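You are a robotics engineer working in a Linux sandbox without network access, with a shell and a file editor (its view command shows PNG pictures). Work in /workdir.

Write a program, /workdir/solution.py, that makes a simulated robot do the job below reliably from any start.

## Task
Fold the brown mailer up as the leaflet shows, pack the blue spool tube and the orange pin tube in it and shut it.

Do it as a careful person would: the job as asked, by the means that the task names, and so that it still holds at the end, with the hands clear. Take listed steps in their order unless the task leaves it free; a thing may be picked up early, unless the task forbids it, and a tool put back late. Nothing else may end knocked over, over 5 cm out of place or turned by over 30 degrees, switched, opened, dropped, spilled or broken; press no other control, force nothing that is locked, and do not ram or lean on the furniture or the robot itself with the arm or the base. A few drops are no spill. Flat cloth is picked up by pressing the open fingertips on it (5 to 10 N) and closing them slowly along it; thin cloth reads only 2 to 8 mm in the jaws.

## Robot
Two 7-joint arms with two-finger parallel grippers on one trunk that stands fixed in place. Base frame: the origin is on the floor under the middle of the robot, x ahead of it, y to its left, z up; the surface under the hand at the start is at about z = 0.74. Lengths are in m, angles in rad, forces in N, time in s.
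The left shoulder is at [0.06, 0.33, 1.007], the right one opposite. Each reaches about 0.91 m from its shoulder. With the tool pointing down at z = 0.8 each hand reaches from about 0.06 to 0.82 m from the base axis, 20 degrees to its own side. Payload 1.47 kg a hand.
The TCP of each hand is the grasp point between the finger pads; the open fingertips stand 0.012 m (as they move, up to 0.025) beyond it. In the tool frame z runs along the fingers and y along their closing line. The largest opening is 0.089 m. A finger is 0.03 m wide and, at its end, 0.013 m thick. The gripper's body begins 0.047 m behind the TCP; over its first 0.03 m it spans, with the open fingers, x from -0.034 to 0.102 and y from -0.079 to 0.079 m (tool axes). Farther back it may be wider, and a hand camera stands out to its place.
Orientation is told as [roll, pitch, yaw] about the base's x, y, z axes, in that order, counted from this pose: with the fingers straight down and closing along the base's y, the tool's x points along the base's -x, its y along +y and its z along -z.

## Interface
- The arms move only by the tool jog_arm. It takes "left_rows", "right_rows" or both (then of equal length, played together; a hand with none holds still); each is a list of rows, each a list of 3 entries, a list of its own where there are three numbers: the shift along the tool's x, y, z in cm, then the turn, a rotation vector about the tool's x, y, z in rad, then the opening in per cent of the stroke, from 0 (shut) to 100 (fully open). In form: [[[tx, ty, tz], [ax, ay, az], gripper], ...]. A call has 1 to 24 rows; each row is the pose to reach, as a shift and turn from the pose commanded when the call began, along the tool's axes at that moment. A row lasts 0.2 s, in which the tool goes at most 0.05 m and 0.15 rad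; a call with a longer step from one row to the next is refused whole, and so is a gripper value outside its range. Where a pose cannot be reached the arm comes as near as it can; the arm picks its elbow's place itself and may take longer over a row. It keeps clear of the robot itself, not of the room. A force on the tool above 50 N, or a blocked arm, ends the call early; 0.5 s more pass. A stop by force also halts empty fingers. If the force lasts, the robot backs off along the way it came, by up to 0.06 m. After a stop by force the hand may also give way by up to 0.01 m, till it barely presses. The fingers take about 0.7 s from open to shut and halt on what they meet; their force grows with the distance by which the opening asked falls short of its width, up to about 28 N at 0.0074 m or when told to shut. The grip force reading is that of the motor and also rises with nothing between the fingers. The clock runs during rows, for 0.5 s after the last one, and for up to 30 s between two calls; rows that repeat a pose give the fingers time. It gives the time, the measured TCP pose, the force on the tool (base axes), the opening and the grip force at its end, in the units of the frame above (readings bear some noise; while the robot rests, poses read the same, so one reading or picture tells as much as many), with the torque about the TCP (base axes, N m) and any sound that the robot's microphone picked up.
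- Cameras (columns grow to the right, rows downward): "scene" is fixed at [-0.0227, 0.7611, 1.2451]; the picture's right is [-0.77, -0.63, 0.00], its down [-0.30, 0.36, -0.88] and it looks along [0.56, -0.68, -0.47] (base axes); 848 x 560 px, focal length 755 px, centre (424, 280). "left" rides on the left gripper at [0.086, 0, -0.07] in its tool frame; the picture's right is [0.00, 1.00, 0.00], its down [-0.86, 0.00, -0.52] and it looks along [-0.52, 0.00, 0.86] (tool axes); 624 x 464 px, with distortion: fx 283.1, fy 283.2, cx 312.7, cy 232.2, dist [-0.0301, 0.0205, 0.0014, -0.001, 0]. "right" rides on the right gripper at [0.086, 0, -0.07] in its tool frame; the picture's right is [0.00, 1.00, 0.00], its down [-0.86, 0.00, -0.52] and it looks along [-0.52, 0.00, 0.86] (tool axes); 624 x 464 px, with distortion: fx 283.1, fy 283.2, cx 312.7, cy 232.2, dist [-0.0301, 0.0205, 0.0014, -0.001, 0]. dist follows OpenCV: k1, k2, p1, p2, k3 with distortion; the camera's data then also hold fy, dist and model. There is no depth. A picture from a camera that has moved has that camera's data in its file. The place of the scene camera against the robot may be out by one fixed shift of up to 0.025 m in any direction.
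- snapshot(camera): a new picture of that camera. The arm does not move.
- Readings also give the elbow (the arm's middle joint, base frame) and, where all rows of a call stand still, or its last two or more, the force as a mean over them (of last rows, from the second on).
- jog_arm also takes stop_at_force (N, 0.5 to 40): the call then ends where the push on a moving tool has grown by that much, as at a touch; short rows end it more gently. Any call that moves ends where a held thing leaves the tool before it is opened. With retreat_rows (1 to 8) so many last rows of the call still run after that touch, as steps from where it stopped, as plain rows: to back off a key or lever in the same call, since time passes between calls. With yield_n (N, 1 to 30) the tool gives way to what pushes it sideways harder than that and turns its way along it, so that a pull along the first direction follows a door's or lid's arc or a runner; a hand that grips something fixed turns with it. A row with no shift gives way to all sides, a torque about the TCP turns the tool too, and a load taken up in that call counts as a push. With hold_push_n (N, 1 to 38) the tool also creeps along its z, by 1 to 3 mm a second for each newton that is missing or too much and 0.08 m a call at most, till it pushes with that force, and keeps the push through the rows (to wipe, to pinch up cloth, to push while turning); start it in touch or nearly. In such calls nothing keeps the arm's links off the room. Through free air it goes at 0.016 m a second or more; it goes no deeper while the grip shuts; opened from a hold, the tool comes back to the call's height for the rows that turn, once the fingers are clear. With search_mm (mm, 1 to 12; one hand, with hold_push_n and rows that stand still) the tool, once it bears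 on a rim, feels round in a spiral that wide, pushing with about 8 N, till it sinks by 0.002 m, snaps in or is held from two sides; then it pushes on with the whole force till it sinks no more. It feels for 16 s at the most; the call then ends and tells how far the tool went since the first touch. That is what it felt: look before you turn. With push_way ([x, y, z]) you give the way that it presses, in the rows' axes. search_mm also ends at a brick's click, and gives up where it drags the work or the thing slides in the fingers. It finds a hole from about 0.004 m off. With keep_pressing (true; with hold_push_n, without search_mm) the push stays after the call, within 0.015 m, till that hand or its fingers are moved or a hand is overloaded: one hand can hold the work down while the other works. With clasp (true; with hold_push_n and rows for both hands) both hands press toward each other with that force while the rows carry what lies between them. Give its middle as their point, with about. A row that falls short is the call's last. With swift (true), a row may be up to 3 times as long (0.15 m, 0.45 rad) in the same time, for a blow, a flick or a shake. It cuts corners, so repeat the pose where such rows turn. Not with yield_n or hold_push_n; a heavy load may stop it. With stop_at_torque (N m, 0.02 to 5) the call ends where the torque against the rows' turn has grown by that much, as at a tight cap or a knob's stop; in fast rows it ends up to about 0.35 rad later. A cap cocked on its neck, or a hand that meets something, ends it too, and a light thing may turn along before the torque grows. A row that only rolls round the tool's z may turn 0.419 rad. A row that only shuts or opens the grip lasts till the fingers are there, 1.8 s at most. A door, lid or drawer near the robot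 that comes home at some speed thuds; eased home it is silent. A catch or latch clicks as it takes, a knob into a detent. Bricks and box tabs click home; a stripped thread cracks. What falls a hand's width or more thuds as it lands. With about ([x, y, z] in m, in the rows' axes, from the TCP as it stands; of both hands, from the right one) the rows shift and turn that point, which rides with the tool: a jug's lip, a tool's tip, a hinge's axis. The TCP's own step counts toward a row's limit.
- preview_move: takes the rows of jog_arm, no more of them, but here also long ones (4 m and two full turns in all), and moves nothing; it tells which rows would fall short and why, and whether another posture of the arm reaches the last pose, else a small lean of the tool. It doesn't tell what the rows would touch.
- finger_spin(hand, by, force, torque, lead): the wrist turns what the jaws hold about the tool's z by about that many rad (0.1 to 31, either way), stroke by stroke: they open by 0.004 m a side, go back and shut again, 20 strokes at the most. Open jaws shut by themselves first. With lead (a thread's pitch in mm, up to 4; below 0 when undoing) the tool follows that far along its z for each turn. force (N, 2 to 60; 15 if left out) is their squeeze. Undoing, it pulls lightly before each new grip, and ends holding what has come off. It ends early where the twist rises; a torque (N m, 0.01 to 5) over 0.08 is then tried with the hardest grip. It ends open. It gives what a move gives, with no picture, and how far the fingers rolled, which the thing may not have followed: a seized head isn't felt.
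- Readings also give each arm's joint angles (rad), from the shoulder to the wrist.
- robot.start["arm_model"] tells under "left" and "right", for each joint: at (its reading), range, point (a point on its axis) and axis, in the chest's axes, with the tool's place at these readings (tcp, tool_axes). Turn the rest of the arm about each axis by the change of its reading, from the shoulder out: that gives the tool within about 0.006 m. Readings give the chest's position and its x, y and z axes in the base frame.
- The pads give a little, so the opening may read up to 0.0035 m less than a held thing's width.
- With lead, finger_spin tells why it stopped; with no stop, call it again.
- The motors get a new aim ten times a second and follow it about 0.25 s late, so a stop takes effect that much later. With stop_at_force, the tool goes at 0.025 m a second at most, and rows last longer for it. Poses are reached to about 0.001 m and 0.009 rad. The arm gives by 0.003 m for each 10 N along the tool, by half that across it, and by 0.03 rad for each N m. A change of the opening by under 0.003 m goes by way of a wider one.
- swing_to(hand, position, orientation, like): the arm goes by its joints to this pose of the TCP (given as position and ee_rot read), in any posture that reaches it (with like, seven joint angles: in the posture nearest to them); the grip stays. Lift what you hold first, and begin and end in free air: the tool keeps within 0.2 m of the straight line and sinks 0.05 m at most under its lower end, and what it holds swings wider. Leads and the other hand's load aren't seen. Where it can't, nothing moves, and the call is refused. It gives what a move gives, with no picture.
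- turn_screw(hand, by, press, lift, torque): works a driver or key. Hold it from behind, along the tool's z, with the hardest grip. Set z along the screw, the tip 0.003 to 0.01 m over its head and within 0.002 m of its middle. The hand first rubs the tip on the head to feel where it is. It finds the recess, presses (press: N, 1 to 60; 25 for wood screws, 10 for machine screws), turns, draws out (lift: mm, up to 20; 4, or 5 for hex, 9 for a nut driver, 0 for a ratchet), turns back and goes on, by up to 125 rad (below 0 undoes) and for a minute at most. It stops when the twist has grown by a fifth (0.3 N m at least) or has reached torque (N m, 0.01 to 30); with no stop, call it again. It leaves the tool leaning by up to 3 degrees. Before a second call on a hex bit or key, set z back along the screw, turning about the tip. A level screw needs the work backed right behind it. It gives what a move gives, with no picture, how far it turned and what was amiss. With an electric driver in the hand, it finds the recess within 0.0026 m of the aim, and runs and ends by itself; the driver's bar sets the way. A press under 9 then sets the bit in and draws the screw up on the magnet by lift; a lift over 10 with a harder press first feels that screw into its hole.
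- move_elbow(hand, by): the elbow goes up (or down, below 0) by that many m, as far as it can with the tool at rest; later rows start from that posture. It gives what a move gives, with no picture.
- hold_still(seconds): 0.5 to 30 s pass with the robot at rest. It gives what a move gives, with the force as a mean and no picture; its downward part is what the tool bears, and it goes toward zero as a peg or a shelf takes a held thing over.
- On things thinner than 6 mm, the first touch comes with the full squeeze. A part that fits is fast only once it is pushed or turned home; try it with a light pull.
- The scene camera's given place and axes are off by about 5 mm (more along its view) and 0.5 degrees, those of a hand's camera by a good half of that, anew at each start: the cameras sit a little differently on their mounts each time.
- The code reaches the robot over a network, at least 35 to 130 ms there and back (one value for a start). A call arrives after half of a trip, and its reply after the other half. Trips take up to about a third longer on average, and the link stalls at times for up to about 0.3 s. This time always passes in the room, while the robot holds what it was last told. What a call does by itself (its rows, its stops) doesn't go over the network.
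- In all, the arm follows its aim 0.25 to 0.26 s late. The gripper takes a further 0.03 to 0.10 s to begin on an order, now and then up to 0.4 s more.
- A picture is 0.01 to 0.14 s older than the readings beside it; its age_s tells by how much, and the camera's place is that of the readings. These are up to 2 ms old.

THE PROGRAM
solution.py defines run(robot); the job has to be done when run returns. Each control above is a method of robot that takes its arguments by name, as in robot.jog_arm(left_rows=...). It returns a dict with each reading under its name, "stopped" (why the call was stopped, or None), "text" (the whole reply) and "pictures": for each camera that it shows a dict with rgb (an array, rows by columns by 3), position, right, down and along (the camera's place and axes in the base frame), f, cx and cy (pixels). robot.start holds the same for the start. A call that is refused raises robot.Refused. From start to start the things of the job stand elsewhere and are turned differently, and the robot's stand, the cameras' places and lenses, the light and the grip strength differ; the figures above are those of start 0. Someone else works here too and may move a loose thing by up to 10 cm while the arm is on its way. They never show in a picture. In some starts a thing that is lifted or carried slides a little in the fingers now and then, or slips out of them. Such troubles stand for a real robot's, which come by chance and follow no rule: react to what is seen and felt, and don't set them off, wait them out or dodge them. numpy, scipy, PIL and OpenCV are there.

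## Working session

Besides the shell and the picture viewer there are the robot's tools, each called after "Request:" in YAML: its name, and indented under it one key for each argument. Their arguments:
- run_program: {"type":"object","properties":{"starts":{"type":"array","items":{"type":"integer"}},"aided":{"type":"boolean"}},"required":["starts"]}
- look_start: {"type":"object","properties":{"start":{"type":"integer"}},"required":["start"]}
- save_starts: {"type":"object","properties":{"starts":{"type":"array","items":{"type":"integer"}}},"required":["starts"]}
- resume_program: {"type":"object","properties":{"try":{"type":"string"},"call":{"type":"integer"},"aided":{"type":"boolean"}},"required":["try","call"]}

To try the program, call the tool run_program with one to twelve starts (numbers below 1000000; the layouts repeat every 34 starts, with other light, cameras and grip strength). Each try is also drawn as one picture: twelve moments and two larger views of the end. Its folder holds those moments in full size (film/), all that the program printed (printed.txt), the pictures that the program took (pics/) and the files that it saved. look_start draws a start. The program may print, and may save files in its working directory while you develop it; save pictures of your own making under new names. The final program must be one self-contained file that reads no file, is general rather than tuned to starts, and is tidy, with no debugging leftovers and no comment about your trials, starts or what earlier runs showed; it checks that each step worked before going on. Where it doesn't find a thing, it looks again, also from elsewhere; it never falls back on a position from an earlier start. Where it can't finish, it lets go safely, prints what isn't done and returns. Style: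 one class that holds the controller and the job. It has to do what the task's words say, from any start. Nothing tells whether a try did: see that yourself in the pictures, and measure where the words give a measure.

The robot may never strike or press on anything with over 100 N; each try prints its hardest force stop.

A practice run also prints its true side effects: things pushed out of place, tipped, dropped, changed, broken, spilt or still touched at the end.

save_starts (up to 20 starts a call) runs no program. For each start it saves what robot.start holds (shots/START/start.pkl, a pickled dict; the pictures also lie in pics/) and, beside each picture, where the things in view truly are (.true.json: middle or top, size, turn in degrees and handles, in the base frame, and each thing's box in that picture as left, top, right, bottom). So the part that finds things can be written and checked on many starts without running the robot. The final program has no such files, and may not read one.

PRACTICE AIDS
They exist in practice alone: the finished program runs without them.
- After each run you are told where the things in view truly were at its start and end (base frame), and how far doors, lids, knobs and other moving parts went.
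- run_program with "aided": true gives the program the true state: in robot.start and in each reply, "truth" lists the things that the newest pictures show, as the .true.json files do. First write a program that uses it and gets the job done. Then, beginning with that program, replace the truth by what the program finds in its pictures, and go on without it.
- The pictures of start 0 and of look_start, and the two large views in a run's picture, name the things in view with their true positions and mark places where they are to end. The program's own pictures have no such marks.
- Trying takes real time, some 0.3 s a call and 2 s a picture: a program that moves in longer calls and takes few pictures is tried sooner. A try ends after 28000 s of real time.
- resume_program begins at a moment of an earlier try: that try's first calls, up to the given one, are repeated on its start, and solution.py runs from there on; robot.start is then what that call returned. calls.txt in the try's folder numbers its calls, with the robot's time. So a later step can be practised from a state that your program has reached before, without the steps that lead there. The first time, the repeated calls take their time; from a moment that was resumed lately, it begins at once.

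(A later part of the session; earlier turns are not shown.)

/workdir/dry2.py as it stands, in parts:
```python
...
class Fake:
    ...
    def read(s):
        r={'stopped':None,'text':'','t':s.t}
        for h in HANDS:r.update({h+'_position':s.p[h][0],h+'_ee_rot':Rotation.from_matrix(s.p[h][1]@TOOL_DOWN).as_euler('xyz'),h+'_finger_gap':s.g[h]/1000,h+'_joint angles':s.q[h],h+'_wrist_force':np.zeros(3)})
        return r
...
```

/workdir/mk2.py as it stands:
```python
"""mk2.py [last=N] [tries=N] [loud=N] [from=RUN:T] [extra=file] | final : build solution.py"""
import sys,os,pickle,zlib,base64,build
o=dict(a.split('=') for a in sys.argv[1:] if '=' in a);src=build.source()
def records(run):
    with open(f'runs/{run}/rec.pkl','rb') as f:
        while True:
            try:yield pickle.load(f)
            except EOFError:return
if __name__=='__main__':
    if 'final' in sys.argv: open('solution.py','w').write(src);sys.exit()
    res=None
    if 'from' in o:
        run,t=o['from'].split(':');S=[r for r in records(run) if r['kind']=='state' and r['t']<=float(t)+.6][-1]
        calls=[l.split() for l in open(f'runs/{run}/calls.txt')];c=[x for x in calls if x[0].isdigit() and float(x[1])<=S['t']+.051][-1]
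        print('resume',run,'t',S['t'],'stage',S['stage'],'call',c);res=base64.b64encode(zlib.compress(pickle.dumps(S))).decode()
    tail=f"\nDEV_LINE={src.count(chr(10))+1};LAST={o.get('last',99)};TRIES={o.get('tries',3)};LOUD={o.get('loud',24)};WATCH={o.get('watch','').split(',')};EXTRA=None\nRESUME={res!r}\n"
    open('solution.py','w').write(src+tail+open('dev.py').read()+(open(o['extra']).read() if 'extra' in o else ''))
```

```bash
cd /workdir; cat src/f_fold.py
```

```text
    # The front and back walls

    def on_floor(self, angle):
        """The shut fingers on the floor, when that is turned up by angle about the back wall's crease."""
        point = vec(-15, 51.5, HALF) + turn_x(-angle) @ vec(0, -33, HALF)
        return touching(point, turn_x(-angle) @ UP, (0, 0.45 * angle), 90)

    def crease_back(self):
        """Hold the back wall down, lift the floor by its overhanging end, then press the floor flat again."""
        def lift(angle, bite=0):
            return hook(51.5, 161.4, angle, np.interp(angle, (15, 50), (14, 28)), bite)

        if self.holder:
            self.holder = None
            self.back_off(self.worker)
        if not self.at_home(2):
            self.lay_out()
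        hold = touching((15, 88, 3), UP, (0, 22), 90)
        self.reach(assist=moved(lift(0), 30, -12, 120))
        self.reach(raised(hold, 90))
        self.move([raised(hold, 40), raised(hold, 8)], [moved(lift(0), 0, -12, 50), moved(lift(0), 0, -12)], hold=1)
        self.move(raised(hold, -6), speed=6, hold=3)
        self.bear_down(self.worker, 18)
        self.move(assist=lift(0, 3), speed=6, hold=1)
        self.move(assist=[lift(angle, 3) for angle in (5, 10, 15, 20, 30, 40, 50, 62, 75, 88, 100)], speed=20, hold=1)
        self.wait(4.5)
        self.move(assist=[lift(angle) for angle in (85, 70, 55, 42)] + [moved(lift(42), y=-35)])
        self.move([raised(hold, 15), moved(self.on_floor(48), 0, 6, 6)], moved(lift(42), y=-55))
        self.move([self.on_floor(angle) for angle in (48, 36, 24, 12, 0)], speed=8)
        self.move(raised(self.on_floor(0), -7), pose((70, -115, 140), (0, -20), 270), speed=12, hold=1)
        self.holder = self.worker

    def fold_front(self):
        """Hook the front wall from under the table's edge and bend it well over, so that it springs back upright."""
        def lift(angle, depth=14, bite=0):
            over = max(0, angle - 90)
            return hook(-51.5, 58.4, angle, depth, bite, 38 + 0.15 * over, 27 + 0.22 * over)

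        if not self.holder:
            self.reach(raised(self.on_floor(0), 130))
            self.move(raised(self.on_floor(0), 10), speed=20, hold=1)
            self.move(raised(self.on_floor(0), -5), speed=6, hold=3)
            self.holder = self.worker
        self.bear_down(self.worker, 14)
        start = max(0, self.fold("front") - 4)
        self.reach(assist=moved(lift(start), 30, -15, 110))
        self.move(assist=[moved(lift(start), 0, -15, 50), moved(lift(start), 0, -12)], hold=1)
        self.move(assist=lift(start, bite=5), speed=6, hold=1)
        self.move(assist=[lift(a, bite=6 - a / 10) for a in (10, 20, 30, 45, 60) if a > start]
                  + [lift(a, 12) for a in (75, 90, 105, 120, 135, 144)], speed=12, hold=2)
        self.wait(8)
        self.move(assist=[lift(120), lift(95), lift(78), moved(lift(78), 0, -10, 10), moved(lift(78), 80, -10, 65)])

    def fold_back(self):
        """Hold a side panel down and push the back wall, with the lid on it, up and well over."""
        def push(angle, radius, depth=0, x=15, lean=8):
            return mirrored_in_y(hook(-51.5, radius, angle, depth, 0, x, lean))

        def lift(angle, depth=56):
            return push(angle, 210.5, depth, -35 + 0.7 * (angle - 44), -4 + 0.23 * max(0, angle - 62))

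        start = self.fold("back") + 2
        hold = touching((170, -5, 3), UP, (15, 0), 0)
        behind = moved(lift(start, 52), y=14)
        above = raised(behind, 78) - vec(0, 0, 0, 0, 8, 0, 0)
        if self.holder:
            self.holder = None
            self.move([raised(self.pose_of(self.worker), 110), pose((-35, 120, 185), (0, -10), 90), above])
        else:
            self.reach(moved(above, -150))
            self.move(above)
        self.reach(assist=pose((170, -15, 110), (15, 0), 0))
        self.move(behind, raised(hold, 8), hold=1)
        self.move(assist=raised(hold, -6), speed=6, hold=3)
        self.bear_down(self.helper, 15)
        self.move([lift(a) for a in (start, 52, 62, 74, 80, 90, 100, 114) if a >= start], speed=25, hold=1)
        self.move([push(117, 120), push(120, 70)], speed=15, hold=1)
        self.move([push(a, 70) for a in (128, 136, 146, 156)], speed=8, hold=2)
        self.wait(8)
        away = moved(push(92, 150), 0, 30, 10)
        self.move([push(140, 70), push(125, 70), push(112, 80), push(108, 150), push(92, 150), away])
        self.move([moved(away, -90, 0, 30), pose((-215, 60, 170), (0, 0), 90)], raised(hold, 110))
        for side in HANDS:
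            self.state[self.panel(f"{side} back ear") + 2] = -13

    def raise_walls(self):
        self.move(*(opened(self.pose_of(hand), 0) for hand in HANDS))
        self.crease("back", self.crease_back, 46, 25, "right")
        self.crease("front", self.fold_front, 82, 74, "right")
        self.crease("back", self.fold_back, 90, 85, *HANDS)

    def pinching(self):
        return 1 < self.gap(self.helper) < 7

    def hold_front(self):
        """Pinch the front wall with the helping hand and bear down on it; higher up once the box is full."""
        x, z, lean = (30, 36, 5) if min(self.fold(f"{side} outer") for side in HANDS) > 70 else (45, 16, 12)

        def grip(gap=0, y=0):
            return pose((x, y - 51.5, z), (lean, 0), 0, gap)

        def step():
            wide = grip(36, -np.clip(45 * cos(self.fold("front")), -5, 9))
            self.reach(assist=moved(wide, 70, -10, 125 - z))
            self.move(assist=[moved(wide, 15, 0, 90 - z), moved(wide, 13, 0, 75 - z), wide], speed=25, hold=1)
            self.move(assist=[grip(20, -1), grip()], speed=5, hold=3)
            if not self.pinching():
                raise Setback("the fingers missed the wall")
            self.move(assist=raised(grip(), -4), speed=6, hold=2)
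            self.holder = self.helper

        self.achieve("the front wall cannot be gripped", lambda: self.holder, step,
                     lambda: self.look(self.worker, guesses=({"front": 90}, {})))

    def release_front(self):
        loose = opened(raised(self.pose_of(self.helper), 4), 24)
        self.move(assist=[opened(loose, 0), loose], hold=2)
        over = moved(loose, 0.2 * (78 - loose[2]), 0, 78 - loose[2])
        self.move(assist=[over, pose((130, -70, 115), (5, 0), 0, 24), pose((200, -50, 140), (5, 0), 0)], speed=30)
        self.holder = None

    def slide_to(self, place):
        """Slide the mailer by its held front wall, unless it stands about there."""
        if (abs(self.state[:3] - place) < (25, 15, 6)).all():
            return
        aside, grip = self.pose_of(self.worker), self.pose_of(self.helper)
        self.move(assist=raised(grip, 6))
        self.state[:3] = place
        self.move(aside, raised(grip, 6), speed=12, turn_rate=2.5)
        self.move(assist=grip, speed=6, hold=1)
        self.look(self.worker)

    # The ears

    def back_ear(self, angle, height, radius, wall=85):
        """A point on the outer face of the back ear, and the normal there."""
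        axes = turn_x(wall) @ turn_y(angle)
        return vec(-85, 51.5, HALF) + axes @ vec(-radius, height, -HALF), -axes[:, 2]

    def crease_back_ear(self):
        """Break the back ear's crease from behind, low down, so that the wall does not go with it."""
        def push(angle):
            def at(*values):
                return np.interp(angle, (0, 30, 55, 90, 125), values)

            lean, spin = (at(-36, -42, -36, -40, -44), at(24, 4, -8, -17, -17)), at(186, 212, 205, 180, 180)
            if angle > 40:
                return touching(*self.back_ear(angle, at(0, 0, 16, 23, 26), at(0, 0, 42, 37, 37), at(0, 0, 90, 86, 86)),
                                lean, spin)
            point = self.back_ear(angle, at(17, 16, 16, 0, 0), 43, at(85, 88, 88, 0, 0))[0]
            return pose(point, lean, spin, contact=(FINGER, -12.7, -5))

        behind = moved(push(0), y=12 - 43 * sin(min(0, self.fold("back ear"))))
        self.reach(pose((-230, 20, 130), (-10, 0), 170))
        self.move([moved(behind, -45, 0, 60), moved(behind, -25, 0, 5), behind], hold=1)
        self.move([push(a) for a in (0, 10, 20, 30, 40, 55, 70, 85, 100, 116)], speed=12, hold=12)
        self.move([push(a) for a in (100, 80, 62)] + [moved(push(62), -30, 0, 30), pose((-200, -10, 125), (-5, 0), 180)])

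    def press_back_ear(self):
        """Bend the back ear far over with an upright finger, so that it stays square."""
        def push(angle):
            return touching(*self.back_ear(angle, 13, 27), (1, np.interp(angle, (60, 120), (-26, -21))), -75)

        start = np.clip(self.fold("back ear") + 4, 50, 80)
        before = moved(push(start), -8, -4)
        self.reach(pose((-170, -10, 110), (0, -10), -75))
        self.move([moved(before, -5, -25, 60), before], hold=1)
        self.move([push(a) for a in (start + 8, 90, 110, 130, 145, 158)], speed=12, hold=6)
        self.wait(5)
        self.move([push(130), push(105), push(85), moved(push(85), -10), moved(push(85), -12, -25, 60),
                   pose((-170, -15, 115), (-5, -10), -60)])

    def square_back(self):
        """Push the back wall by the lid's wing until it is upright, yet leaves the side panel room to pass the wing."""
        def wall():
            return self.fold("back") + max(0, self.fold("lid"))

        def push(y):
            return pose((-122, y, 112), (-22, 0), 0)

        def step():
            start, end = (108, 62) if wall() < 90 else (10, 43)
            self.reach(pose((-190, 10, 120), (-15, 0), 0))
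            self.move([moved(push(start), -68, 0, 8), push(start)])
            self.move(push(end), speed=15, hold=3)
            self.move([push((start + end) / 2), moved(push(start), -78, 0, 8), pose((-200, 0, 130), (-15, 0), 0)])

        self.achieve(None, lambda: self.fold("back") >= 85 and wall() < 92.5, step,
                     lambda: self.look(self.worker, guesses=({"back": 88},)), 2)

    def fold_front_ear(self):
        def push(angle):
            axes = turn_z(-angle)
            return touching(vec(-85, -52, 34) + axes @ vec(-30, -HALF, 0), -axes[:, 1],
                            (-14, np.interp(angle, (20, 90), (0, -15))), 175)

        start = np.clip(self.fold("front ear") - 5, 0, 70)
        before = moved(push(start), -14 * sin(start), -14 * cos(start))
        self.reach(pose((-190, -30, 115), (-10, 0), 175))
        self.move([raised(before, 50), before], hold=1)
        self.move([push(a) for a in (start, 20, 40, 60, 80, 100, 120, 140, 158) if a >= start], speed=15, hold=16)
        self.move([push(a) for a in (135, 110, 85, 70)] + [moved(push(70), -20, -10, 45),
                                                          pose((-190, -30, 115), (-10, 0), 175)])

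    # The side walls

    def lift_side(self):
        """Roll the blank on its far side, get a finger under the side panel and crease it."""
        def lift(angle, depth, bite=0):
            axes = turn_y(angle)
            end = vec(-88.3, -22, HALF) + axes @ vec(bite - 123.3, 0, -HALF)
            way = vec(-sin(35), 0, cos(35)) if angle < 55 else -axes[:, 0]
            return pose(end - depth * way, (-35, 0), 0, contact=(FINGER, 0, 0))

        down = self.pose_of(self.helper)
        level = raised(down, 4)
        roll, pivot = (7.5, 88) if self.fold(f"{self.helper} outer") > 45 else (5.3, 212)
        rolled = np.r_[vec(pivot, 0, 0) + turn_y(roll) @ (level[:3] - (pivot, 0, 0)), level[3] + roll, level[4:]]
        under = raised(lift(0, 15, 4), 33)
        self.reach(pose((-220, -10, 110), (-20, 0), 0))
        self.move([moved(under, -20, 10, 50), moved(under, -25)], [level, rolled], hold=1)
        try:
            self.move(under, speed=8, hold=1)
            self.move([lift(25, 15, 5), lift(35, 15, 5), lift(40, 17, 5)], [(level + rolled) / 2, level, down],
                      speed=8, hold=4)
        except Setback:
            self.move(assist=down, speed=8)
            raise
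        self.move([lift(a, 20, 3) for a in (50, 60, 75, 85, 96)], speed=20, hold=10)
        self.move([lift(a, 20) for a in (70, 50, 42)] + [moved(lift(42, 20), -14), moved(lift(42, 20), -16, 0, 70)])

    def roll_side(self):
        """Stand the outer wall up, roll the inner wall over the ears and squeeze it until its tab clicks in."""
        def behind_end(outer, top, depth=16):
            def along(angle):
                return vec(-cos(angle), 0, sin(angle))

            total = outer + top
            normal = vec(-sin(total), 0, -cos(total))
            spin, gap = np.interp(total, (46, 90, 180), (-52, -62, -82)), np.interp(top, (30, 90), (30, 62))
            end = vec(-88.3, -4, HALF) + 59 * along(outer) + 6.7 * along(outer + top / 2) + 57.6 * along(total)
            if total < 90:
                finger = touching(end + HALF * normal - depth * UP, vec(-1, 0, 0), (0, 0), spin)
            else:
                finger = touching(end + HALF * normal - depth * along(total), normal, (0, 0), spin)
            return opened(moved(finger, gap / 2 * sin(spin), -gap / 2 * cos(spin)), gap)

        def jaws(z, gap, outside=-89.5):
            return pose((outside + gap / 2, -8, z), (0, 0), -90, gap)

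        start = np.clip(self.fold("outer"), 35, 58)
        before = moved(behind_end(start, 0, 24), -18)
        self.reach(moved(before, 0, 0, 70))
        self.move([moved(before, -5, 0, 30), before])
        self.move([behind_end(start, 0, 24), behind_end(60, 0, 21), behind_end(75, 0, 18), behind_end(90, 0)],
                  speed=20, hold=3)
        self.move([behind_end(91, top) for top in (15, 30, 45, 60, 75, 90)], speed=10, hold=5)
        self.move([jaws(44, 54, -93), jaws(27, 43)], speed=8, hold=3)
        self.move([jaws(19, 32), jaws(18, 26)], speed=4, hold=3)
        self.move([jaws(19, 18), jaws(20, 10), opened(jaws(20, 10), 0)], speed=3, hold=4)
        self.move(opened(jaws(20, 10), 5.5), hold=4)
        self.move([opened(jaws(z, 10), 5.5) for z in (10, 5)], speed=4, hold=4)
        self.move([opened(jaws(16, 10), 5.5), opened(jaws(16, 10), 24), opened(jaws(76, 10), 24)])
        top = pose((-84, -8, 62), (0, 0), -90)
        self.move([raised(top, 14), raised(top, 8)], hold=2)
        self.move(raised(top, -8), speed=3, hold=3)
        self.move([raised(top, 20), moved(top, -80, 0, 60)])

    def build_side(self, side):
        """Fold in both ears of one side and lock its double wall over them."""
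        self.side = side
        self.hold_front()
        self.slide_to(self.stand)
        self.crease("back ear", self.crease_back_ear, 65, 42)
        self.crease("back ear", self.press_back_ear, 91, 78)
        self.square_back()
        self.crease("front ear", self.fold_front_ear, 91, 78)
        self.crease("outer", self.lift_side, 46, 30)
        self.square_back()
        shapes = [dict(zip(("outer", "top", "inner"), angles)) for angles in ((90, 90, 90), (51, 54, 40), (48, 0, 0))]
        self.achieve(f"the {side} wall does not lock", lambda: self.fold("outer") > 78, self.roll_side,
                     lambda: self.look(self.worker, guesses=shapes))
        for name in ("outer", "top", "inner", "front ear", "back ear"):
            self.state[self.panel(name) + 2] = 90
        if side == "right":
            self.stand = vec(-20, max(490, self.edge + 100), 0)
            self.slide_to(self.stand)
        self.release_front()
        self.look(*HANDS)

    # The lid

    def fold_wing(self):
        """Bend a wing of the upright lid far over, so that it stays square."""
        def push(angle):
            def at(*values):
                return np.interp(angle, (0, 30, 60, 90, 130, 165), values)

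            axes = turn_z(angle)
            point = vec(-77, 51.5, 60.6 + at(47, 47, 50, 51, 51, 50)) + axes @ vec(-at(45, 45, 40, 38, 38, 38), HALF, 0)
            lean, spin = (at(-28, -34, -36, -40, -45, -45), at(18, 4, -6, -12, -18, -24)), at(186, 210, 200, 185, 180, 180)
            if angle <= 30:
                return pose(point, lean, spin, contact=(FINGER, -12.7, -5))
            return touching(point, axes[:, 1], lean, spin)

        behind = moved(push(0), y=14)
        self.reach(pose((-200, 40, 150), (-15, 0), 180))
        self.move([moved(behind, -50, 0, 10), behind], hold=1)
        self.move([push(a) for a in (0, 10, 20, 30, 45, 60, 75, 90, 110, 130, 145, 160)], speed=12, hold=4)
        self.wait(5)
        self.move([push(135), push(110), push(88), moved(push(88), -60, 0, 30), pose((-200, 0, 160), (-10, 0), 180)])

    def crease_flap(self):
        """Pinch the tuck flap from the side and turn it forward: far enough to go in, but still springy."""
        lid = turn_x(self.fold("back") + self.fold("lid") - 90)

        def pinch(angle, gap=0, x=-54):
            point = vec(x, 51.5, 60.6) + lid @ (99.4 * UP + turn_x(angle) @ (31 * UP))
            return pose_from_axes(point, lid @ turn_x(angle) @ turn_y(-75) @ TOOL_DOWN, gap, 180 - 0.85 * angle)

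        start = max(0, self.fold("flap"))
        self.reach(raised(pinch(start, x=-135), 15))
        self.move([pinch(start, 30, -110), pinch(start, 30)], hold=1)
        self.move([pinch(start, 15), pinch(start)], speed=5, hold=3)
        self.move([pinch(a) for a in (start, 15, 30, 45, 60, 75, 90, 108) if a >= start], turn_rate=4, hold=8)
        self.move([pinch(85), pinch(62), pinch(62, 24), pinch(62, 24, -135), pinch(62, 0, -165)])

    def prepare_lid(self, side):
        self.side = side
        self.outlook = pose((-170, 0, 285), (-33, 0), 180)
        self.hold_front()
        self.slide_to(self.stand)
        if side == "left":
            self.crease("flap", self.crease_flap, 58, 48)
        self.crease("wing", self.fold_wing, 92, 80)
        self.release_front()
        self.look(*HANDS)

    def steady_box(self, press):
        """Bear down on the side wall with the helping hand, at the pose press."""
        self.reach(assist=moved(press, 80, 0, 70))
        self.move(assist=[moved(press, 10, 0, 30), raised(press, 5)], hold=1)
        self.move(assist=raised(press, -6), speed=5, hold=3)
        self.bear_down(self.helper, 18)

    def on_flap(self, lid, flap, radius=39):
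        """Open jaws with the front finger on the flap, radius from its crease, and the rear one on the lid."""
        tilt = lid + flap - 90
        lean = (-12, np.interp(tilt, (-55, -5, 48, 85), (14, 4, -12, -19)))
        axes, normal, lid_normal = tool_axes(lean, 180), turn_x(tilt) @ UP, turn_x(lid - 90) @ UP
        inner = normal @ axes[:, 1] > 0
        point = (LID_HINGE + turn_x(lid) @ (99.4 * UP) + turn_x(tilt) @ vec(0, -radius - 7 * inner, HALF)
                 + normal * FINGER * abs(normal @ axes[:, 0]) + 7 * inner * axes[:, 1])
        gap = 56
        if lid > 10:
            gap = (lid_normal @ (LID_HINGE - point) + np.interp(lid, (52, 62), (2, 0))
                   + FINGER * abs(lid_normal @ axes[:, 0])) / (lid_normal @ axes[:, 1])
        return pose(point, lean, 180, gap, (0, -gap / 2, 0))

    def ease(self, way, speed, limit=12):
        """Move the lid on by a way of poses, unless it binds."""
        self.move(way, speed=speed, hold=3)
        if np.linalg.norm(self.force(self.worker)) > limit:
            raise Setback("the lid binds")

    def press_lid(self, start, radius):
        """Push the lid home with the rear finger, radius from its hinge, and keep it there for a while."""
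        def on_lid(lid):
            lean = (-12, np.interp(lid, (75, 82, 90, 94), (-15, -8, -2, 0)))
            lift = HALF + FINGER * abs(turn_x(lid - 90) @ UP @ tool_axes(lean, 180)[:, 0])
            return pose(LID_HINGE + turn_x(lid) @ vec(0, lift, radius), lean, 180, 52, (0, 26, 0))

        if self.pose_of(self.worker)[2] > 125:
            self.move([raised(on_lid(start), 50), raised(on_lid(start), 10)], hold=1)
        self.ease([on_lid(lid) for lid in (start, 82, 90, 94, 97) if lid >= start], 4, 20)
        self.wait(6)
        self.move(raised(on_lid(90), 30), speed=8)

    def tuck_flap(self, lid, flap):
        """Turn the lid down with open jaws: the front finger folds the flap in while the rear one drives the lid."""
        above = self.on_flap(lid, flap)
        self.move([pose((-60, 40, 260), (-10, 0), 180), raised(above, 45), raised(above, 10)], hold=1)
        self.ease([above] + [self.on_flap(lid + 2, a) for a in (70, 80, 92, 106) if a > flap], 8)
        if lid < 48:
            self.ease([self.on_flap(a, 108) for a in (15, 28, 40, 50) if a > lid + 2], 8)
        self.ease(self.on_flap(55, 114, 37), 6)
        self.ease([self.on_flap(59, 114, 36), self.on_flap(63, 114, 34)], 6, 16)
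        last = self.on_flap(74, 103, 18)
        self.ease([self.on_flap(68, 111, 27), last], 6, 16)
        self.press_lid(75, np.linalg.norm((last[:3] + tcp(last)[1][:, 1] * last[6] / 2 - LID_HINGE)[1:]))

    def close_lid(self):
        lid = self.fold("back") + self.fold("lid") - 90
        self.steady_box(pose((97, -8, 65), (20, 0), 0, 40))
        self.reach(pose((-170, 30, 240), (-10, 0), 180))
        try:
            if lid > 66:
                self.press_lid(lid, 70)
            else:
                self.tuck_flap(lid, self.fold("flap"))
        finally:
            loose = opened(raised(self.pose_of(self.worker), 10), OPEN)
            self.move([loose, pose((10, 0, 225), (-12, 0), 180, OPEN)], speed=20)
        self.move(pose((-170, 0, 240), (-20, 0), 180),
                  [raised(self.pose_of(self.helper), 40), pose((190, 0, 200), (10, 0), 0, 40)])

    def shut(self):
        """Shut the lid. Only from low down does a lid that stands just ajar show against the room."""
        def check():
            self.look(*HANDS, guesses=[{"lid": lid, "flap": flap} for lid, flap in shapes])
            if self.fold("lid") > 70:
                self.reach(pose((-190, 0, 135), (-45, 0), 180))
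                self.track([self.view(self.worker)], [{"lid": lid} for lid in (91, 85, 78)])
                self.reach(self.outlook)

        self.side = "left"
        shapes = ((91, 88), (75, 102), (53, 65), (25, 55), (12, 52), (0, 50))
        self.achieve("the lid does not stay shut", lambda: self.fold("back") + self.fold("lid") > 175.5,
                     self.close_lid, check, 4)

    # The job

    def stages(self):
        return [("find the things", self.survey),
                ("lay out the blank", self.lay_out),
                ("raise the front and back walls", self.raise_walls),
                ("lock the left wall", lambda: self.build_side("left")),
                ("lock the right wall", lambda: self.build_side("right")),
                ("pack the blue spool tube", lambda: self.pack(BLUE)),
                ("pack the orange pin tube", lambda: self.pack(BLUE, ORANGE)),
                ("fold the right wing", lambda: self.prepare_lid("right")),
                ("fold the left wing and the flap", lambda: self.prepare_lid("left")),
                ("shut the lid", self.shut)]

    def run(self):
        stages = self.stages()
        for index, (_, stage) in enumerate(stages):
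            try:
                stage()
            except (Unfinished, Setback, self.robot.Refused) as trouble:
                self.back_off(*HANDS)
                print(f"Stopped: {trouble}. Not done: {', '.join(name for name, _ in stages[index:])}.")
                return
        print("The mailer is folded, packed and shut.")


def run(robot):
    MailerJob(robot).run()
```

```bash
cd /workdir; cat dev.py; cat x4.py; cat f.sed
```

```text
# ---------------------------------------------------------------- development wrapper
import pickle, time, traceback, sys, copy, builtins
np.set_printoptions(precision=1, suppress=True, linewidth=220)
_log = open("log.txt", "w"); _rec = open("rec.pkl", "wb")
def log(*a): _log.write(" ".join(str(x) for x in a) + "\n"); _log.flush()
def rec(kind, **d): pickle.dump(dict(kind=kind, **d), _rec); _rec.flush()
def print(*a): log("PRINT", *a); builtins.print(*a)
LONG = {"front": "front wall", "back": "back wall", "lid": "lid", "flap": "tuck flap"}
for _s in HANDS:
    LONG.update({f"{_s} {a}": f"{_s} {b}" for a, b in (("front ear", "front ear"), ("back ear", "back ear"), ("wing", "lid wing"), ("outer", "outer wall"), ("top", "wall top"), ("inner", "inner wall"))})
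SHORT = dict(zip(MODEL.names[1:], "fw bw lid tuck lfe lbe lw lo lt li rfe rbe rw ro rt ri".split()))
def f1(v): return "(" + " ".join(f"{x:.1f}" for x in v) + ")"
def f0(v): return "(" + " ".join(f"{x:.0f}" for x in v) + ")"
def where():
    f = sys._getframe(); n = []
    while f:
        if f.f_lineno < DEV_LINE and "solution" in f.f_code.co_filename + "solution" and f.f_globals.get("DEV_LINE") and f.f_code.co_name not in ("jog", "move", "swing", "reach", "<lambda>", "<listcomp>", "wait", "_move", "ease", "_ease", "bring", "bear_down"):
            n.append(f"{f.f_code.co_name}:{f.f_lineno}")
        f = f.f_back
    return (n + ["?"])[0]
class Spy:
    def __init__(s, robot): s.r = robot; s.start = robot.start; s.Refused = robot.Refused; s.t = robot.start["t"]; s.T = {}; s.seen = {}; s.truth(robot.start)
    def truth(s, r):
        t = r.get("truth") or []
        if isinstance(t, dict): t = t.get("things", [])
        for x in t: s.T[x["name"]] = x; s.seen[x["name"]] = s.t
    def __getattr__(s, name):
        def call(**kw):
            try: r = getattr(s.r, name)(**kw)
            except s.Refused as e: log("  REFUSED", name, where(), str(e)[:200]); raise
            s.t = r.get("t", s.t)
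            if name == "snapshot": s.truth(r); return r
            if name == "preview_move": return r
            F = {h: TO_ROOM @ r[h + "_wrist_force"] for h in HANDS}
            extra = [l[:150] for l in r["text"].split("\n") if l and not l.startswith(("t:", "left_", "right_", "chest", "left joints", "right joints", "hardest", "stops so"))]
            rec("call", name=name, at=where(), kw=kw, r={k: v for k, v in r.items() if k not in ("pictures", "truth", "arm_model")}, side=s.job.side, state=s.job.state.copy())
            if extra or r["stopped"] or max(np.linalg.norm(f) for f in F.values()) > LOUD:
                log(f"   {s.t:.0f} {where()}", *(f"{h[0]}F{f0(F[h])} g{1000*r[h+'_finger_gap']:.1f}" for h in HANDS), r["stopped"] or "", *extra)
            return r
        return call
KEEP = "state".split()
class Dev(MailerJob):
    stage = 0; last = None
    def dump(s): rec("state", t=s.robot.t, stage=s.stage, d={k: copy.deepcopy(v) for k, v in s.__dict__.items() if k not in ("robot", "reading", "last", "stage")})
    def true_state(s):
        T = s.robot.T; out = np.full(len(s.state), np.nan); new = lambda n: n in T and s.robot.t - s.robot.seen[n] < 1.5
        if new("brown mailer"): m = T["brown mailer"]; out[:3] = *to_room(m["centre"])[:2], (m["yaw"] + 270) % 360 - 180
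        for i, n in enumerate(MODEL.names[1:]):
            if new("brown mailer " + LONG[n]): out[3 + i] = T["brown mailer " + LONG[n]]["now"]
        return out
    def report(s, tag):
        t = s.true_state(); d = s.state - t; d[2] = wrap(d[2]); tilt = s.robot.T.get("brown mailer", {}).get("tilt")
        log(f"  {tag} {s.robot.t:.0f} {f1(s.state[:3])} err{f1(d[:3])}" + (f" tilt{tilt}" if tilt else ""), f"sh{s.last.share:.2f}" if s.last else "",
            *(f"{SHORT[n]}={a:.0f}" + (f"/{b:.0f}" if abs(a - b) > 2.5 else "?" if np.isnan(b) and s.robot.T else "") for n, a, b in zip(MODEL.names[1:], s.state[3:], t[3:])
              if abs(a - b) > 2.5 or not (abs(a) < 2.5 or abs(a - 90) < 2.5)))
        rec("truth", t=s.robot.t, est=s.state.copy(), true=t)
    def fit(s, *a, **k): s.last = MailerJob.fit(s, *a, **k); return s.last
    def view(s, camera, picture=None):
        picture = picture or s.robot.snapshot(camera=camera)["pictures"][camera]
        rec("view", t=s.robot.t, camera=camera, at=where(), meta={k: v for k, v in picture.items() if k != "rgb"}, key=int(picture["rgb"].astype(np.int64).sum()),
            reading={k: v for k, v in s.reading.items() if k not in ("pictures", "truth", "arm_model", "text")}, aimed=dict(s.aimed), mounts=s.mounts.copy(), tint=dict(s.tint),
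            true=s.true_state(), things={k: v for k, v in s.robot.T.items() if "tube" in k})
        v = MailerJob.view(s, camera, picture); v.key = int(picture["rgb"].astype(np.int64).sum()); return v
    def track(s, views, guesses=({},), calibrate=False, **k):
        rec("track", t=s.robot.t, keys=[v.key for v in views], guesses=guesses, state=s.state.copy(), side=s.side, mounts=s.mounts.copy(), true=s.true_state(), calibrate=calibrate)
        try: return MailerJob.track(s, views, guesses, calibrate, **k)
        except Setback: log("  TRACK FAILED"); raise
        finally: s.report("track")
    def tube_in(s, views, tube, perched=False):
        rec("tube", t=s.robot.t, keys=[v.key for v in views], name=tube.name, perched=perched, state=s.state.copy(), mounts=s.mounts.copy(), true=s.robot.T.get(tube.name))
        p = MailerJob.tube_in(s, views, tube, perched); t = s.robot.T.get(tube.name)
        true = np.r_[to_room(t["centre"])[:2], t["yaw"] + 90, to_room(t["centre"])[2] - 13, 0] if t else np.full(5, np.nan)
        d = None if p is None else p - true
        if d is not None: d[2] = wrap(d[2], 180)
        log(f"  tube {tube.name[:4]} {s.robot.t:.0f}", "".join(v.camera[0] for v in views), f0(true) if p is None else f0(p), "NONE" if p is None else "err" + f1(d), f"tilt{t['tilt']}" if t and t.get("tilt") else "")
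        return p
    def achieve(s, what, done, step, check, tries=3):
        def step2():
            s.dump(); log(f"> {getattr(step, '__qualname__', '').replace('MailerJob.', '').replace('.<locals>.step', '')} {s.side[0]} {s.robot.t:.0f}")
            try: step()
            except Setback as e: log("  SETBACK", str(e)[:150]); raise
        def check2(): check(); s.dump()
        return MailerJob.achieve(s, what, done, step2, check2, min(tries, TRIES) if tries <= 3 else tries)
    def move(s, *a, **k):
        MailerJob.move(s, *a, **k); w = where()
        if w.split(":")[0] in WATCH and s.robot.T:
            for c in ("scene", s.helper): s.robot.snapshot(camera=c)
            t = s.true_state(); d = t[:3] - s.state[:3]; g = lambda n: t[s.panel(n) + 2]
            names = ("lid", "flap", "left wing", "right wing") if s.stage > 6 else ("outer", "top", "inner", "back", "front")
            log(f"  watch {s.robot.t:.0f} {w} d{f0(d)}", f0([g(n) for n in names]), *(f"F{f0(turn_z(-s.state[2]) @ s.force(h))}" for h in (s.worker, s.helper)), f"g{s.gap(s.worker):.1f}")
    def map_table(s, *a):
        s.report("survey"); MailerJob.map_table(s, *a); log("  edge", s.edge, "sides", s.sides, "home", s.home, "mounts", *map(f1, s.mounts))
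    def stages(s):
        def wrapped(i, name, stage):
            def go():
                s.stage = i; s.dump(); log(f"== {i} {name} t={s.robot.t:.0f} real={time.time() - T0:.0f}"); stage()
            return name, go
        return [wrapped(i, *x) for i, x in enumerate(MailerJob.stages(s))][s.stage:LAST + 1]
T0 = time.time()
def run(robot):
    spy = Spy(robot); job = spy.job = Dev(spy)
    if RESUME:
        import zlib, base64
        d = pickle.loads(zlib.decompress(base64.b64decode(RESUME))); job.__dict__.update(d["d"]); job.stage = d["stage"]
    try:
        EXTRA(job) if EXTRA else job.run()
    except Exception:
        log(traceback.format_exc()); builtins.print("CRASH", traceback.format_exc()[-300:])
    job.dump(); log(f"== end t={spy.t:.0f} real={time.time() - T0:.0f}")

def EXTRA(s):
    s.move(*(opened(s.pose_of(h), 0) for h in (s.worker, s.helper)))
    s.wait(10)
    s.survey()
    def leaf(tag=""):
        s.view("scene"); L = s.robot.T.get("leaflet"); t = s.true_state()
        if not L: log("no leaflet"); return 237
        c = to_room(L["centre"]); a = L["yaw"] + 90
        foot = c[:2] + turn_z(a)[:2, :2] @ (0, -96.5); rel = turn_z(-t[2])[:2, :2] @ (foot - t[:2]); y = rel[1] - rel[0] * np.tan(np.radians(a - t[2]))
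        log(f"  {tag} t{s.robot.t:.0f} L", f0(np.r_[c[:2], a]), "B", f0(t[:3]), "foot %.1f" % y, "rel", a - t[2], "old" * (s.robot.t - s.robot.seen["leaflet"] > .1),
            *(f"{h[0]}F{f0(s.force(h))} {f0(s.in_mailer(s.measured(h))[:3])}" for h in (s.worker, s.helper)))
        return y
    for s.side, xh, xp, T in (("right", -172, -160, 90), ("left", -172, -160, 90)):
        s.look(*HANDS)
        foot = leaf("start")
        hook_ = touching((xh, 47 + FINGER + 16, 0), UP, (-12, -8), -90)
        spot = s.in_room(pose((xp, 185, 24)))
        way = shoulder(s.helper) - spot[:2]; lean = way / np.linalg.norm(way) * max(22, np.linalg.norm(reaching_lean(s.helper, spot)) + 6)
        push = pose(spot[:3], lean, 90)
        s.swing(s.worker, s.in_room(moved(hook_, -110, -40, 110))); s.swing(s.helper, moved(push, 0, -10, 90))
        s.jog({s.helper: [push]}, hold=1)
        s.jog({s.worker: [s.in_room(raised(hook_, 25)), s.in_room(raised(hook_, 10))]}, hold=1)
        s.jog({s.worker: [s.in_room(raised(hook_, -3))]}, speed=5, hold=2)
        leaf("down"); t0 = last = s.robot.t; stops = 0; anchor = None; gap0 = None
        while s.robot.t < t0 + T:
            a, b = s.measured(s.worker)[:3], s.measured(s.helper)[:3]
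            u = turn_z(s.state[2])[:, 1]; v = np.cross(UP, u)
            Fh, Fp = s.force(s.worker), s.force(s.helper)
            pull = (Fh @ u - Fp @ u) / 2
            if anchor is None and pull > 6: anchor = b
            step = np.clip(0.6 * (35 - pull), -4, 4)
            drift = 0 if anchor is None else np.clip(0.5 * (anchor - b) @ u, -2, 2)
            if anchor is None: drift = 0 if Fh @ u < 3 and Fp @ u > -3 else 4 if Fp @ u > -3 else -4 if Fh @ u < 3 else 0
            dh = (drift - step) * u + np.clip(0.4 * (Fh[2] - 6), -2.5, 2.5) * UP + np.clip(0.3 * Fh @ v, -2, 2) * v
            dp = (drift + step) * u + np.clip(0.5 * (24 - b[2]), -2, 2) * UP + np.clip(0.3 * Fp @ v, -2, 2) * v
            try: s.jog({s.worker: [moved(s.aimed[s.worker], *dh)], s.helper: [moved(s.aimed[s.helper], *dp)]}, speed=3, hold=2 if abs(step) > 2 else 10)
            except Setback as e: stops += 1
            if s.robot.t > last + 7:
                last = s.robot.t; y = leaf(f"sep {np.linalg.norm((b - a)[:2]):.1f} stops {stops}")
                if y > 275: break
            if s.in_mailer(s.measured(s.worker))[2] > 6.8 and s.force(s.worker) @ u < 6 and anchor is not None: leaf("slipped"); break
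            if anchor is None and s.robot.t > t0 + 25: leaf("no hold"); break
        s.resume(); s.jog({h: [s.aimed[h]] for h in HANDS}, hold=1)
        s.jog({s.worker: [moved(s.aimed[s.worker], 0, 4, 15), raised(s.aimed[s.worker], 150)], s.helper: [moved(s.aimed[s.helper], 0, -30, 30), moved(s.aimed[s.helper], 0, -40, 120)]})
        s.move(pose((-280, 0, 200), (-10, 0), -60)); s.move(assist=pose((100, 50, 200), (10, 0), 90))
        if leaf("end") > 275: break
s/ [lr][tio]=90\/[0-9]*//g; s/ [lr][fb]e=90[?\/][0-9]*//g; s/; the commanded pose is now.*//; s/stopped in row/row/; s/the held thing left the tool/LEFT/; s/  watch//; s/tuck_flap://; s/press_lid:/P/; s/the force on the tool passed its limit at//; s/(the readings are.*//
```

```bash
cd /workdir; python3 mk2.py final; python3 -c "import ast;ast.parse(open('solution.py').read())"; wc solution.py; cp -r src src_058
```

```text
 1679 10126 83370 solution.py
```

Request:
run_program:
  starts: [153,154,155,156,157,160,162,164,165,166,167,168]

```text
start 153: the program ran to its end; ended at 746 s after 389 calls; force stops 0; side effects: none; picture: runs/058_start153/film.png
truly, at the start (base frame, m): brown mailer middle [0.519, 0.142, 0.741], turned -104.0 degrees; blue spool tube middle [0.427, 0.308, 0.753], turned 46.0 degrees; brown mailer inside top [0.523, 0.141, 0.743], turned -104.0 degrees; orange pin tube middle [0.622, -0.138, 0.753], turned 121.0 degrees; brown mailer right inner wall middle [0.474, -0.035, 0.741], turned to -0.0 degrees (shut 90.0, open 0.0); brown mailer right wall top middle [0.482, -0.004, 0.741], turned to -0.0 degrees (shut 90.0, open 0.0); brown mailer right outer wall middle [0.49, 0.027, 0.741], turned to -0.0 degrees (shut 90.0, open 0.0); brown mailer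 right front ear middle [0.415, 0.057, 0.741], turned to -0.0 degrees (shut 90.0, open 0.0); brown mailer right back ear middle [0.57, 0.018, 0.741], turned to 0.0 degrees (shut 90.0, open 0.0); brown mailer left front ear middle [0.469, 0.266, 0.741], turned to -0.0 degrees (shut 90.0, open 0.0); brown mailer front wall middle [0.441, 0.162, 0.741], turned to 0.0 degrees (shut 90.0, open 0.0); brown mailer right lid wing middle [0.65, 0.007, 0.741], turned to 0.0 degrees (shut 90.0, open 0.0); brown mailer left outer wall middle [0.548, 0.256, 0.741], turned to -0.0 degrees (shut 90.0, open 0.0); brown mailer left wall top middle [0.557, 0.288, 0.741], turned to -0.0 degrees (shut 90.0, open 0.0); brown mailer back wall middle [0.598, 0.122, 0.741], turned to -0.0 degrees (shut 90.0, open 0.0); brown mailer left inner wall middle [0.564, 0.319, 0.741], turned to -0.0 degrees (shut 90.0, open 0.0)
truly, at the end (base frame, m): brown mailer middle [0.487, 0.024, 0.741], turned -88.0 degrees; brown mailer left wall top middle [0.485, 0.109, 0.8], turned to 92.2 degrees (shut 90.0, open 0.0); brown mailer right wall top middle [0.49, -0.061, 0.8], turned to 92.3 degrees (shut 90.0, open 0.0); brown mailer right lid wing middle [0.491, -0.052, 0.777], turned to 91.7 degrees (shut 90.0, open 0.0); brown mailer left lid wing middle [0.486, 0.1, 0.777], turned to 93.1 degrees (shut 90.0, open 0.0); brown mailer left outer wall middle [0.485, 0.112, 0.771], turned to 89.5 degrees (shut 90.0, open 0.0); brown mailer right outer wall middle [0.49, -0.065, 0.771], turned to 89.5 degrees (shut 90.0, open 0.0); brown mailer left inner wall middle [0.485, 0.105, 0.771], turned to 87.1 degrees (shut 90.0, open 0.0); brown mailer right inner wall middle [0.49, -0.058, 0.771], turned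 to 87.0 degrees (shut 90.0, open 0.0); brown mailer lid middle [0.488, 0.024, 0.798], turned to 91.4 degrees (shut 90.0, open 0.0); brown mailer back wall middle [0.538, 0.025, 0.771], turned to 91.3 degrees (shut 90.0, open 0.0); brown mailer front wall middle [0.435, 0.022, 0.771], turned to 89.0 degrees (shut 90.0, open 0.0); brown mailer tuck flap middle [0.438, 0.022, 0.77], turned to 88.2 degrees (shut 90.0, open 0.0)
truly, parts that move: brown mailer right inner wall turns from 90 (shut) to 0 (open) degrees: -0 at the start, -0 to 109.7 on the way, 87 at the end; brown mailer right wall top turns from 90 (shut) to 0 (open) degrees: -0 at the start, -0.3 to 99.1 on the way, 92.3 at the end; brown mailer right outer wall turns from 90 (shut) to 0 (open) degrees: -0 at the start, -0.1 to 90.4 on the way, 89.5 at the end; brown mailer right front ear turns from 90 (shut) to 0 (open) degrees: -0 at the start, -4.9 to 155.5 on the way, 89.4 at the end; brown mailer right back ear turns from 90 (shut) to 0 (open) degrees: 0 at the start, -34.2 to 161.5 on the way, 90 at the end; brown mailer left front ear turns from 90 (shut) to 0 (open) degrees: -0 at the start, -4.9 to 157.5 on the way, 89.4 at the end; brown mailer front wall turns from 90 (shut) to 0 (open) degrees: 0 at the start, 0 to 137.1 on the way, 89 at the end; brown mailer right lid wing turns from 90 (shut) to 0 (open) degrees: 0 at the start, -0.2 to 157.5 on the way, 91.7 at the end
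The mailer is folded, packed and shut.

start 154: the program ran to its end; ended at 774 s after 434 calls; force stops 0; side effects: none; picture: runs/058_start154/film.png
truly, at the start (base frame, m): brown mailer middle [0.524, -0.006, 0.741], turned -11.0 degrees; blue spool tube middle [0.476, 0.33, 0.753], turned -106.0 degrees; brown mailer inside top [0.525, -0.002, 0.743], turned -11.0 degrees; orange pin tube middle [0.413, -0.321, 0.753], turned -159.0 degrees; brown mailer left lid wing middle [0.457, 0.17, 0.741], turned to 0.0 degrees (shut 90.0, open 0.0); brown mailer left back ear middle [0.433, 0.092, 0.741], turned to 0.0 degrees (shut 90.0, open 0.0); brown mailer lid middle [0.554, 0.152, 0.741], turned to -0.0 degrees (shut 90.0, open 0.0); brown mailer back wall middle [0.539, 0.074, 0.741], turned to -0.0 degrees (shut 90.0, open 0.0); brown mailer left outer wall middle [0.408, 0.016, 0.741], turned to -0.0 degrees (shut 90.0, open 0.0); brown mailer left wall top middle [0.376, 0.022, 0.741], turned to -0.0 degrees (shut 90.0, open 0.0); brown mailer left inner wall middle [0.344, 0.028, 0.741], turned to -0.0 degrees (shut 90.0, open 0.0); brown mailer tuck flap middle [0.568, 0.226, 0.741], turned to -0.0 degrees (shut 90.0, open 0.0); brown mailer left front ear middle [0.404, -0.064, 0.741], turned to -0.0 degrees (shut 90.0, open 0.0); brown mailer right lid wing middle [0.651, 0.134, 0.741], turned to 0.0 degrees (shut 90.0, open 0.0); brown mailer right back ear middle [0.644, 0.052, 0.741], turned to 0.0 degrees (shut 90.0, open 0.0); brown mailer front wall middle [0.509, -0.085, 0.741], turned to 0.0 degrees (shut 90.0, open 0.0)
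truly, at the end (base frame, m): brown mailer middle [0.493, 0.022, 0.741], turned -91.0 degrees; brown mailer left wall top middle [0.494, 0.107, 0.8], turned to 92.1 degrees (shut 90.0, open 0.0); brown mailer right wall top middle [0.492, -0.064, 0.8], turned to 93.2 degrees (shut 90.0, open 0.0); brown mailer right lid wing middle [0.493, -0.054, 0.777], turned to 93.2 degrees (shut 90.0, open 0.0); brown mailer left outer wall middle [0.494, 0.11, 0.771], turned to 89.5 degrees (shut 90.0, open 0.0); brown mailer right outer wall middle [0.492, -0.067, 0.771], turned to 89.5 degrees (shut 90.0, open 0.0); brown mailer left inner wall middle [0.494, 0.103, 0.771], turned to 87.2 degrees (shut 90.0, open 0.0); brown mailer right inner wall middle [0.492, -0.06, 0.771], turned to 86.1 degrees (shut 90.0, open 0.0); brown mailer lid middle [0.494, 0.022, 0.798], turned to 91.4 degrees (shut 90.0, open 0.0); brown mailer back wall middle [0.544, 0.021, 0.771], turned to 91.3 degrees (shut 90.0, open 0.0); brown mailer front wall middle [0.441, 0.022, 0.771], turned to 88.7 degrees (shut 90.0, open 0.0)
truly, parts that move: brown mailer left lid wing turns from 90 (shut) to 0 (open) degrees: 0 at the start, 0 to 155.5 on the way, 90.2 at the end; brown mailer left back ear turns from 90 (shut) to 0 (open) degrees: 0 at the start, -34.4 to 151.2 on the way, 89.5 at the end; brown mailer lid turns from 90 (shut) to 0 (open) degrees: -0 at the start, -0 to 91.4 on the way, 91.4 at the end; brown mailer back wall turns from 90 (shut) to 0 (open) degrees: -0 at the start, -0 to 149.9 on the way, 91.3 at the end; brown mailer left outer wall turns from 90 (shut) to 0 (open) degrees: -0 at the start, -0.1 to 90.5 on the way, 89.5 at the end; brown mailer left wall top turns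 from 90 (shut) to 0 (open) degrees: -0 at the start, -0 to 96.5 on the way, 92.1 at the end; brown mailer left inner wall turns from 90 (shut) to 0 (open) degrees: -0 at the start, -0 to 109.2 on the way, 87.2 at the end; brown mailer tuck flap turns from 90 (shut) to 0 (open) degrees: -0 at the start, -0.3 to 111.1 on the way, 88.2 at the end
The mailer is folded, packed and shut.

start 155: the program ran to its end; ended at 813 s after 461 calls; force stops 0; side effects: none; picture: runs/058_start155/film.png
truly, at the start (base frame, m): brown mailer middle [0.553, 0.042, 0.741], turned -106.0 degrees; blue spool tube middle [0.466, 0.258, 0.753], turned 15.0 degrees; brown mailer inside top [0.557, 0.04, 0.743], turned -106.0 degrees; orange pin tube middle [0.441, -0.249, 0.753], turned -149.0 degrees; brown mailer right inner wall middle [0.503, -0.135, 0.741], turned to -0.0 degrees (shut 90.0, open 0.0); brown mailer right wall top middle [0.512, -0.104, 0.741], turned to -0.0 degrees (shut 90.0, open 0.0); brown mailer right front ear middle [0.447, -0.041, 0.741], turned to -0.0 degrees (shut 90.0, open 0.0); brown mailer right outer wall middle [0.521, -0.072, 0.741], turned to -0.0 degrees (shut 90.0, open 0.0); brown mailer right back ear middle [0.6, -0.083, 0.741], turned to 0.0 degrees (shut 90.0, open 0.0); brown mailer left front ear middle [0.505, 0.166, 0.741], turned to -0.0 degrees (shut 90.0, open 0.0); brown mailer front wall middle [0.475, 0.063, 0.741], turned to 0.0 degrees (shut 90.0, open 0.0); brown mailer left outer wall middle [0.584, 0.155, 0.741], turned to -0.0 degrees (shut 90.0, open 0.0); brown mailer left wall top middle [0.593, 0.187, 0.741], turned to -0.0 degrees (shut 90.0, open 0.0); brown mailer right lid wing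 middle [0.681, -0.097, 0.741], turned to 0.0 degrees (shut 90.0, open 0.0); brown mailer left inner wall middle [0.602, 0.218, 0.741], turned to -0.0 degrees (shut 90.0, open 0.0); brown mailer back wall middle [0.631, 0.02, 0.741], turned to -0.0 degrees (shut 90.0, open 0.0)
truly, at the end (base frame, m): brown mailer middle [0.49, 0.024, 0.741], turned -89.0 degrees; brown mailer left wall top middle [0.489, 0.109, 0.8], turned to 92.7 degrees (shut 90.0, open 0.0); brown mailer right wall top middle [0.491, -0.061, 0.8], turned to 90.9 degrees (shut 90.0, open 0.0); brown mailer right lid wing middle [0.492, -0.052, 0.777], turned to 92.4 degrees (shut 90.0, open 0.0); brown mailer left outer wall middle [0.489, 0.112, 0.771], turned to 89.5 degrees (shut 90.0, open 0.0); brown mailer right outer wall middle [0.491, -0.065, 0.771], turned to 89.5 degrees (shut 90.0, open 0.0); brown mailer right inner wall middle [0.491, -0.057, 0.772], turned to 88.4 degrees (shut 90.0, open 0.0); brown mailer left inner wall middle [0.489, 0.105, 0.771], turned to 86.6 degrees (shut 90.0, open 0.0); brown mailer lid middle [0.49, 0.024, 0.798], turned to 91.4 degrees (shut 90.0, open 0.0); brown mailer back wall middle [0.541, 0.024, 0.771], turned to 91.3 degrees (shut 90.0, open 0.0); brown mailer front wall middle [0.438, 0.023, 0.771], turned to 89.1 degrees (shut 90.0, open 0.0)
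truly, parts that move: brown mailer right inner wall turns from 90 (shut) to 0 (open) degrees: -0 at the start, -0 to 108.9 on the way, 88.4 at the end; brown mailer right wall top turns from 90 (shut) to 0 (open) degrees: -0 at the start, -0.4 to 99 on the way, 90.9 at the end; brown mailer right front ear turns from 90 (shut) to 0 (open) degrees: -0 at the start, -4.2 to 160.3 on the way, 89.8 at the end; brown mailer right outer wall turns from 90 (shut) to 0 (open) degrees: -0 at the start, -0.1 to 90.5 on the way, 89.5 at the end; brown mailer right back ear turns from 90 (shut) to 0 (open) degrees: 0 at the start, -31 to 158.2 on the way, 90 at the end; brown mailer left front ear turns from 90 (shut) to 0 (open) degrees: -0 at the start, -4.2 to 162.4 on the way, 89.4 at the end; brown mailer front wall turns from 90 (shut) to 0 (open) degrees: 0 at the start, 0 to 136.8 on the way, 89.1 at the end; brown mailer left outer wall turns from 90 (shut) to 0 (open) degrees: -0 at the start, -0.1 to 90.5 on the way, 89.5 at the end
The mailer is folded, packed and shut.

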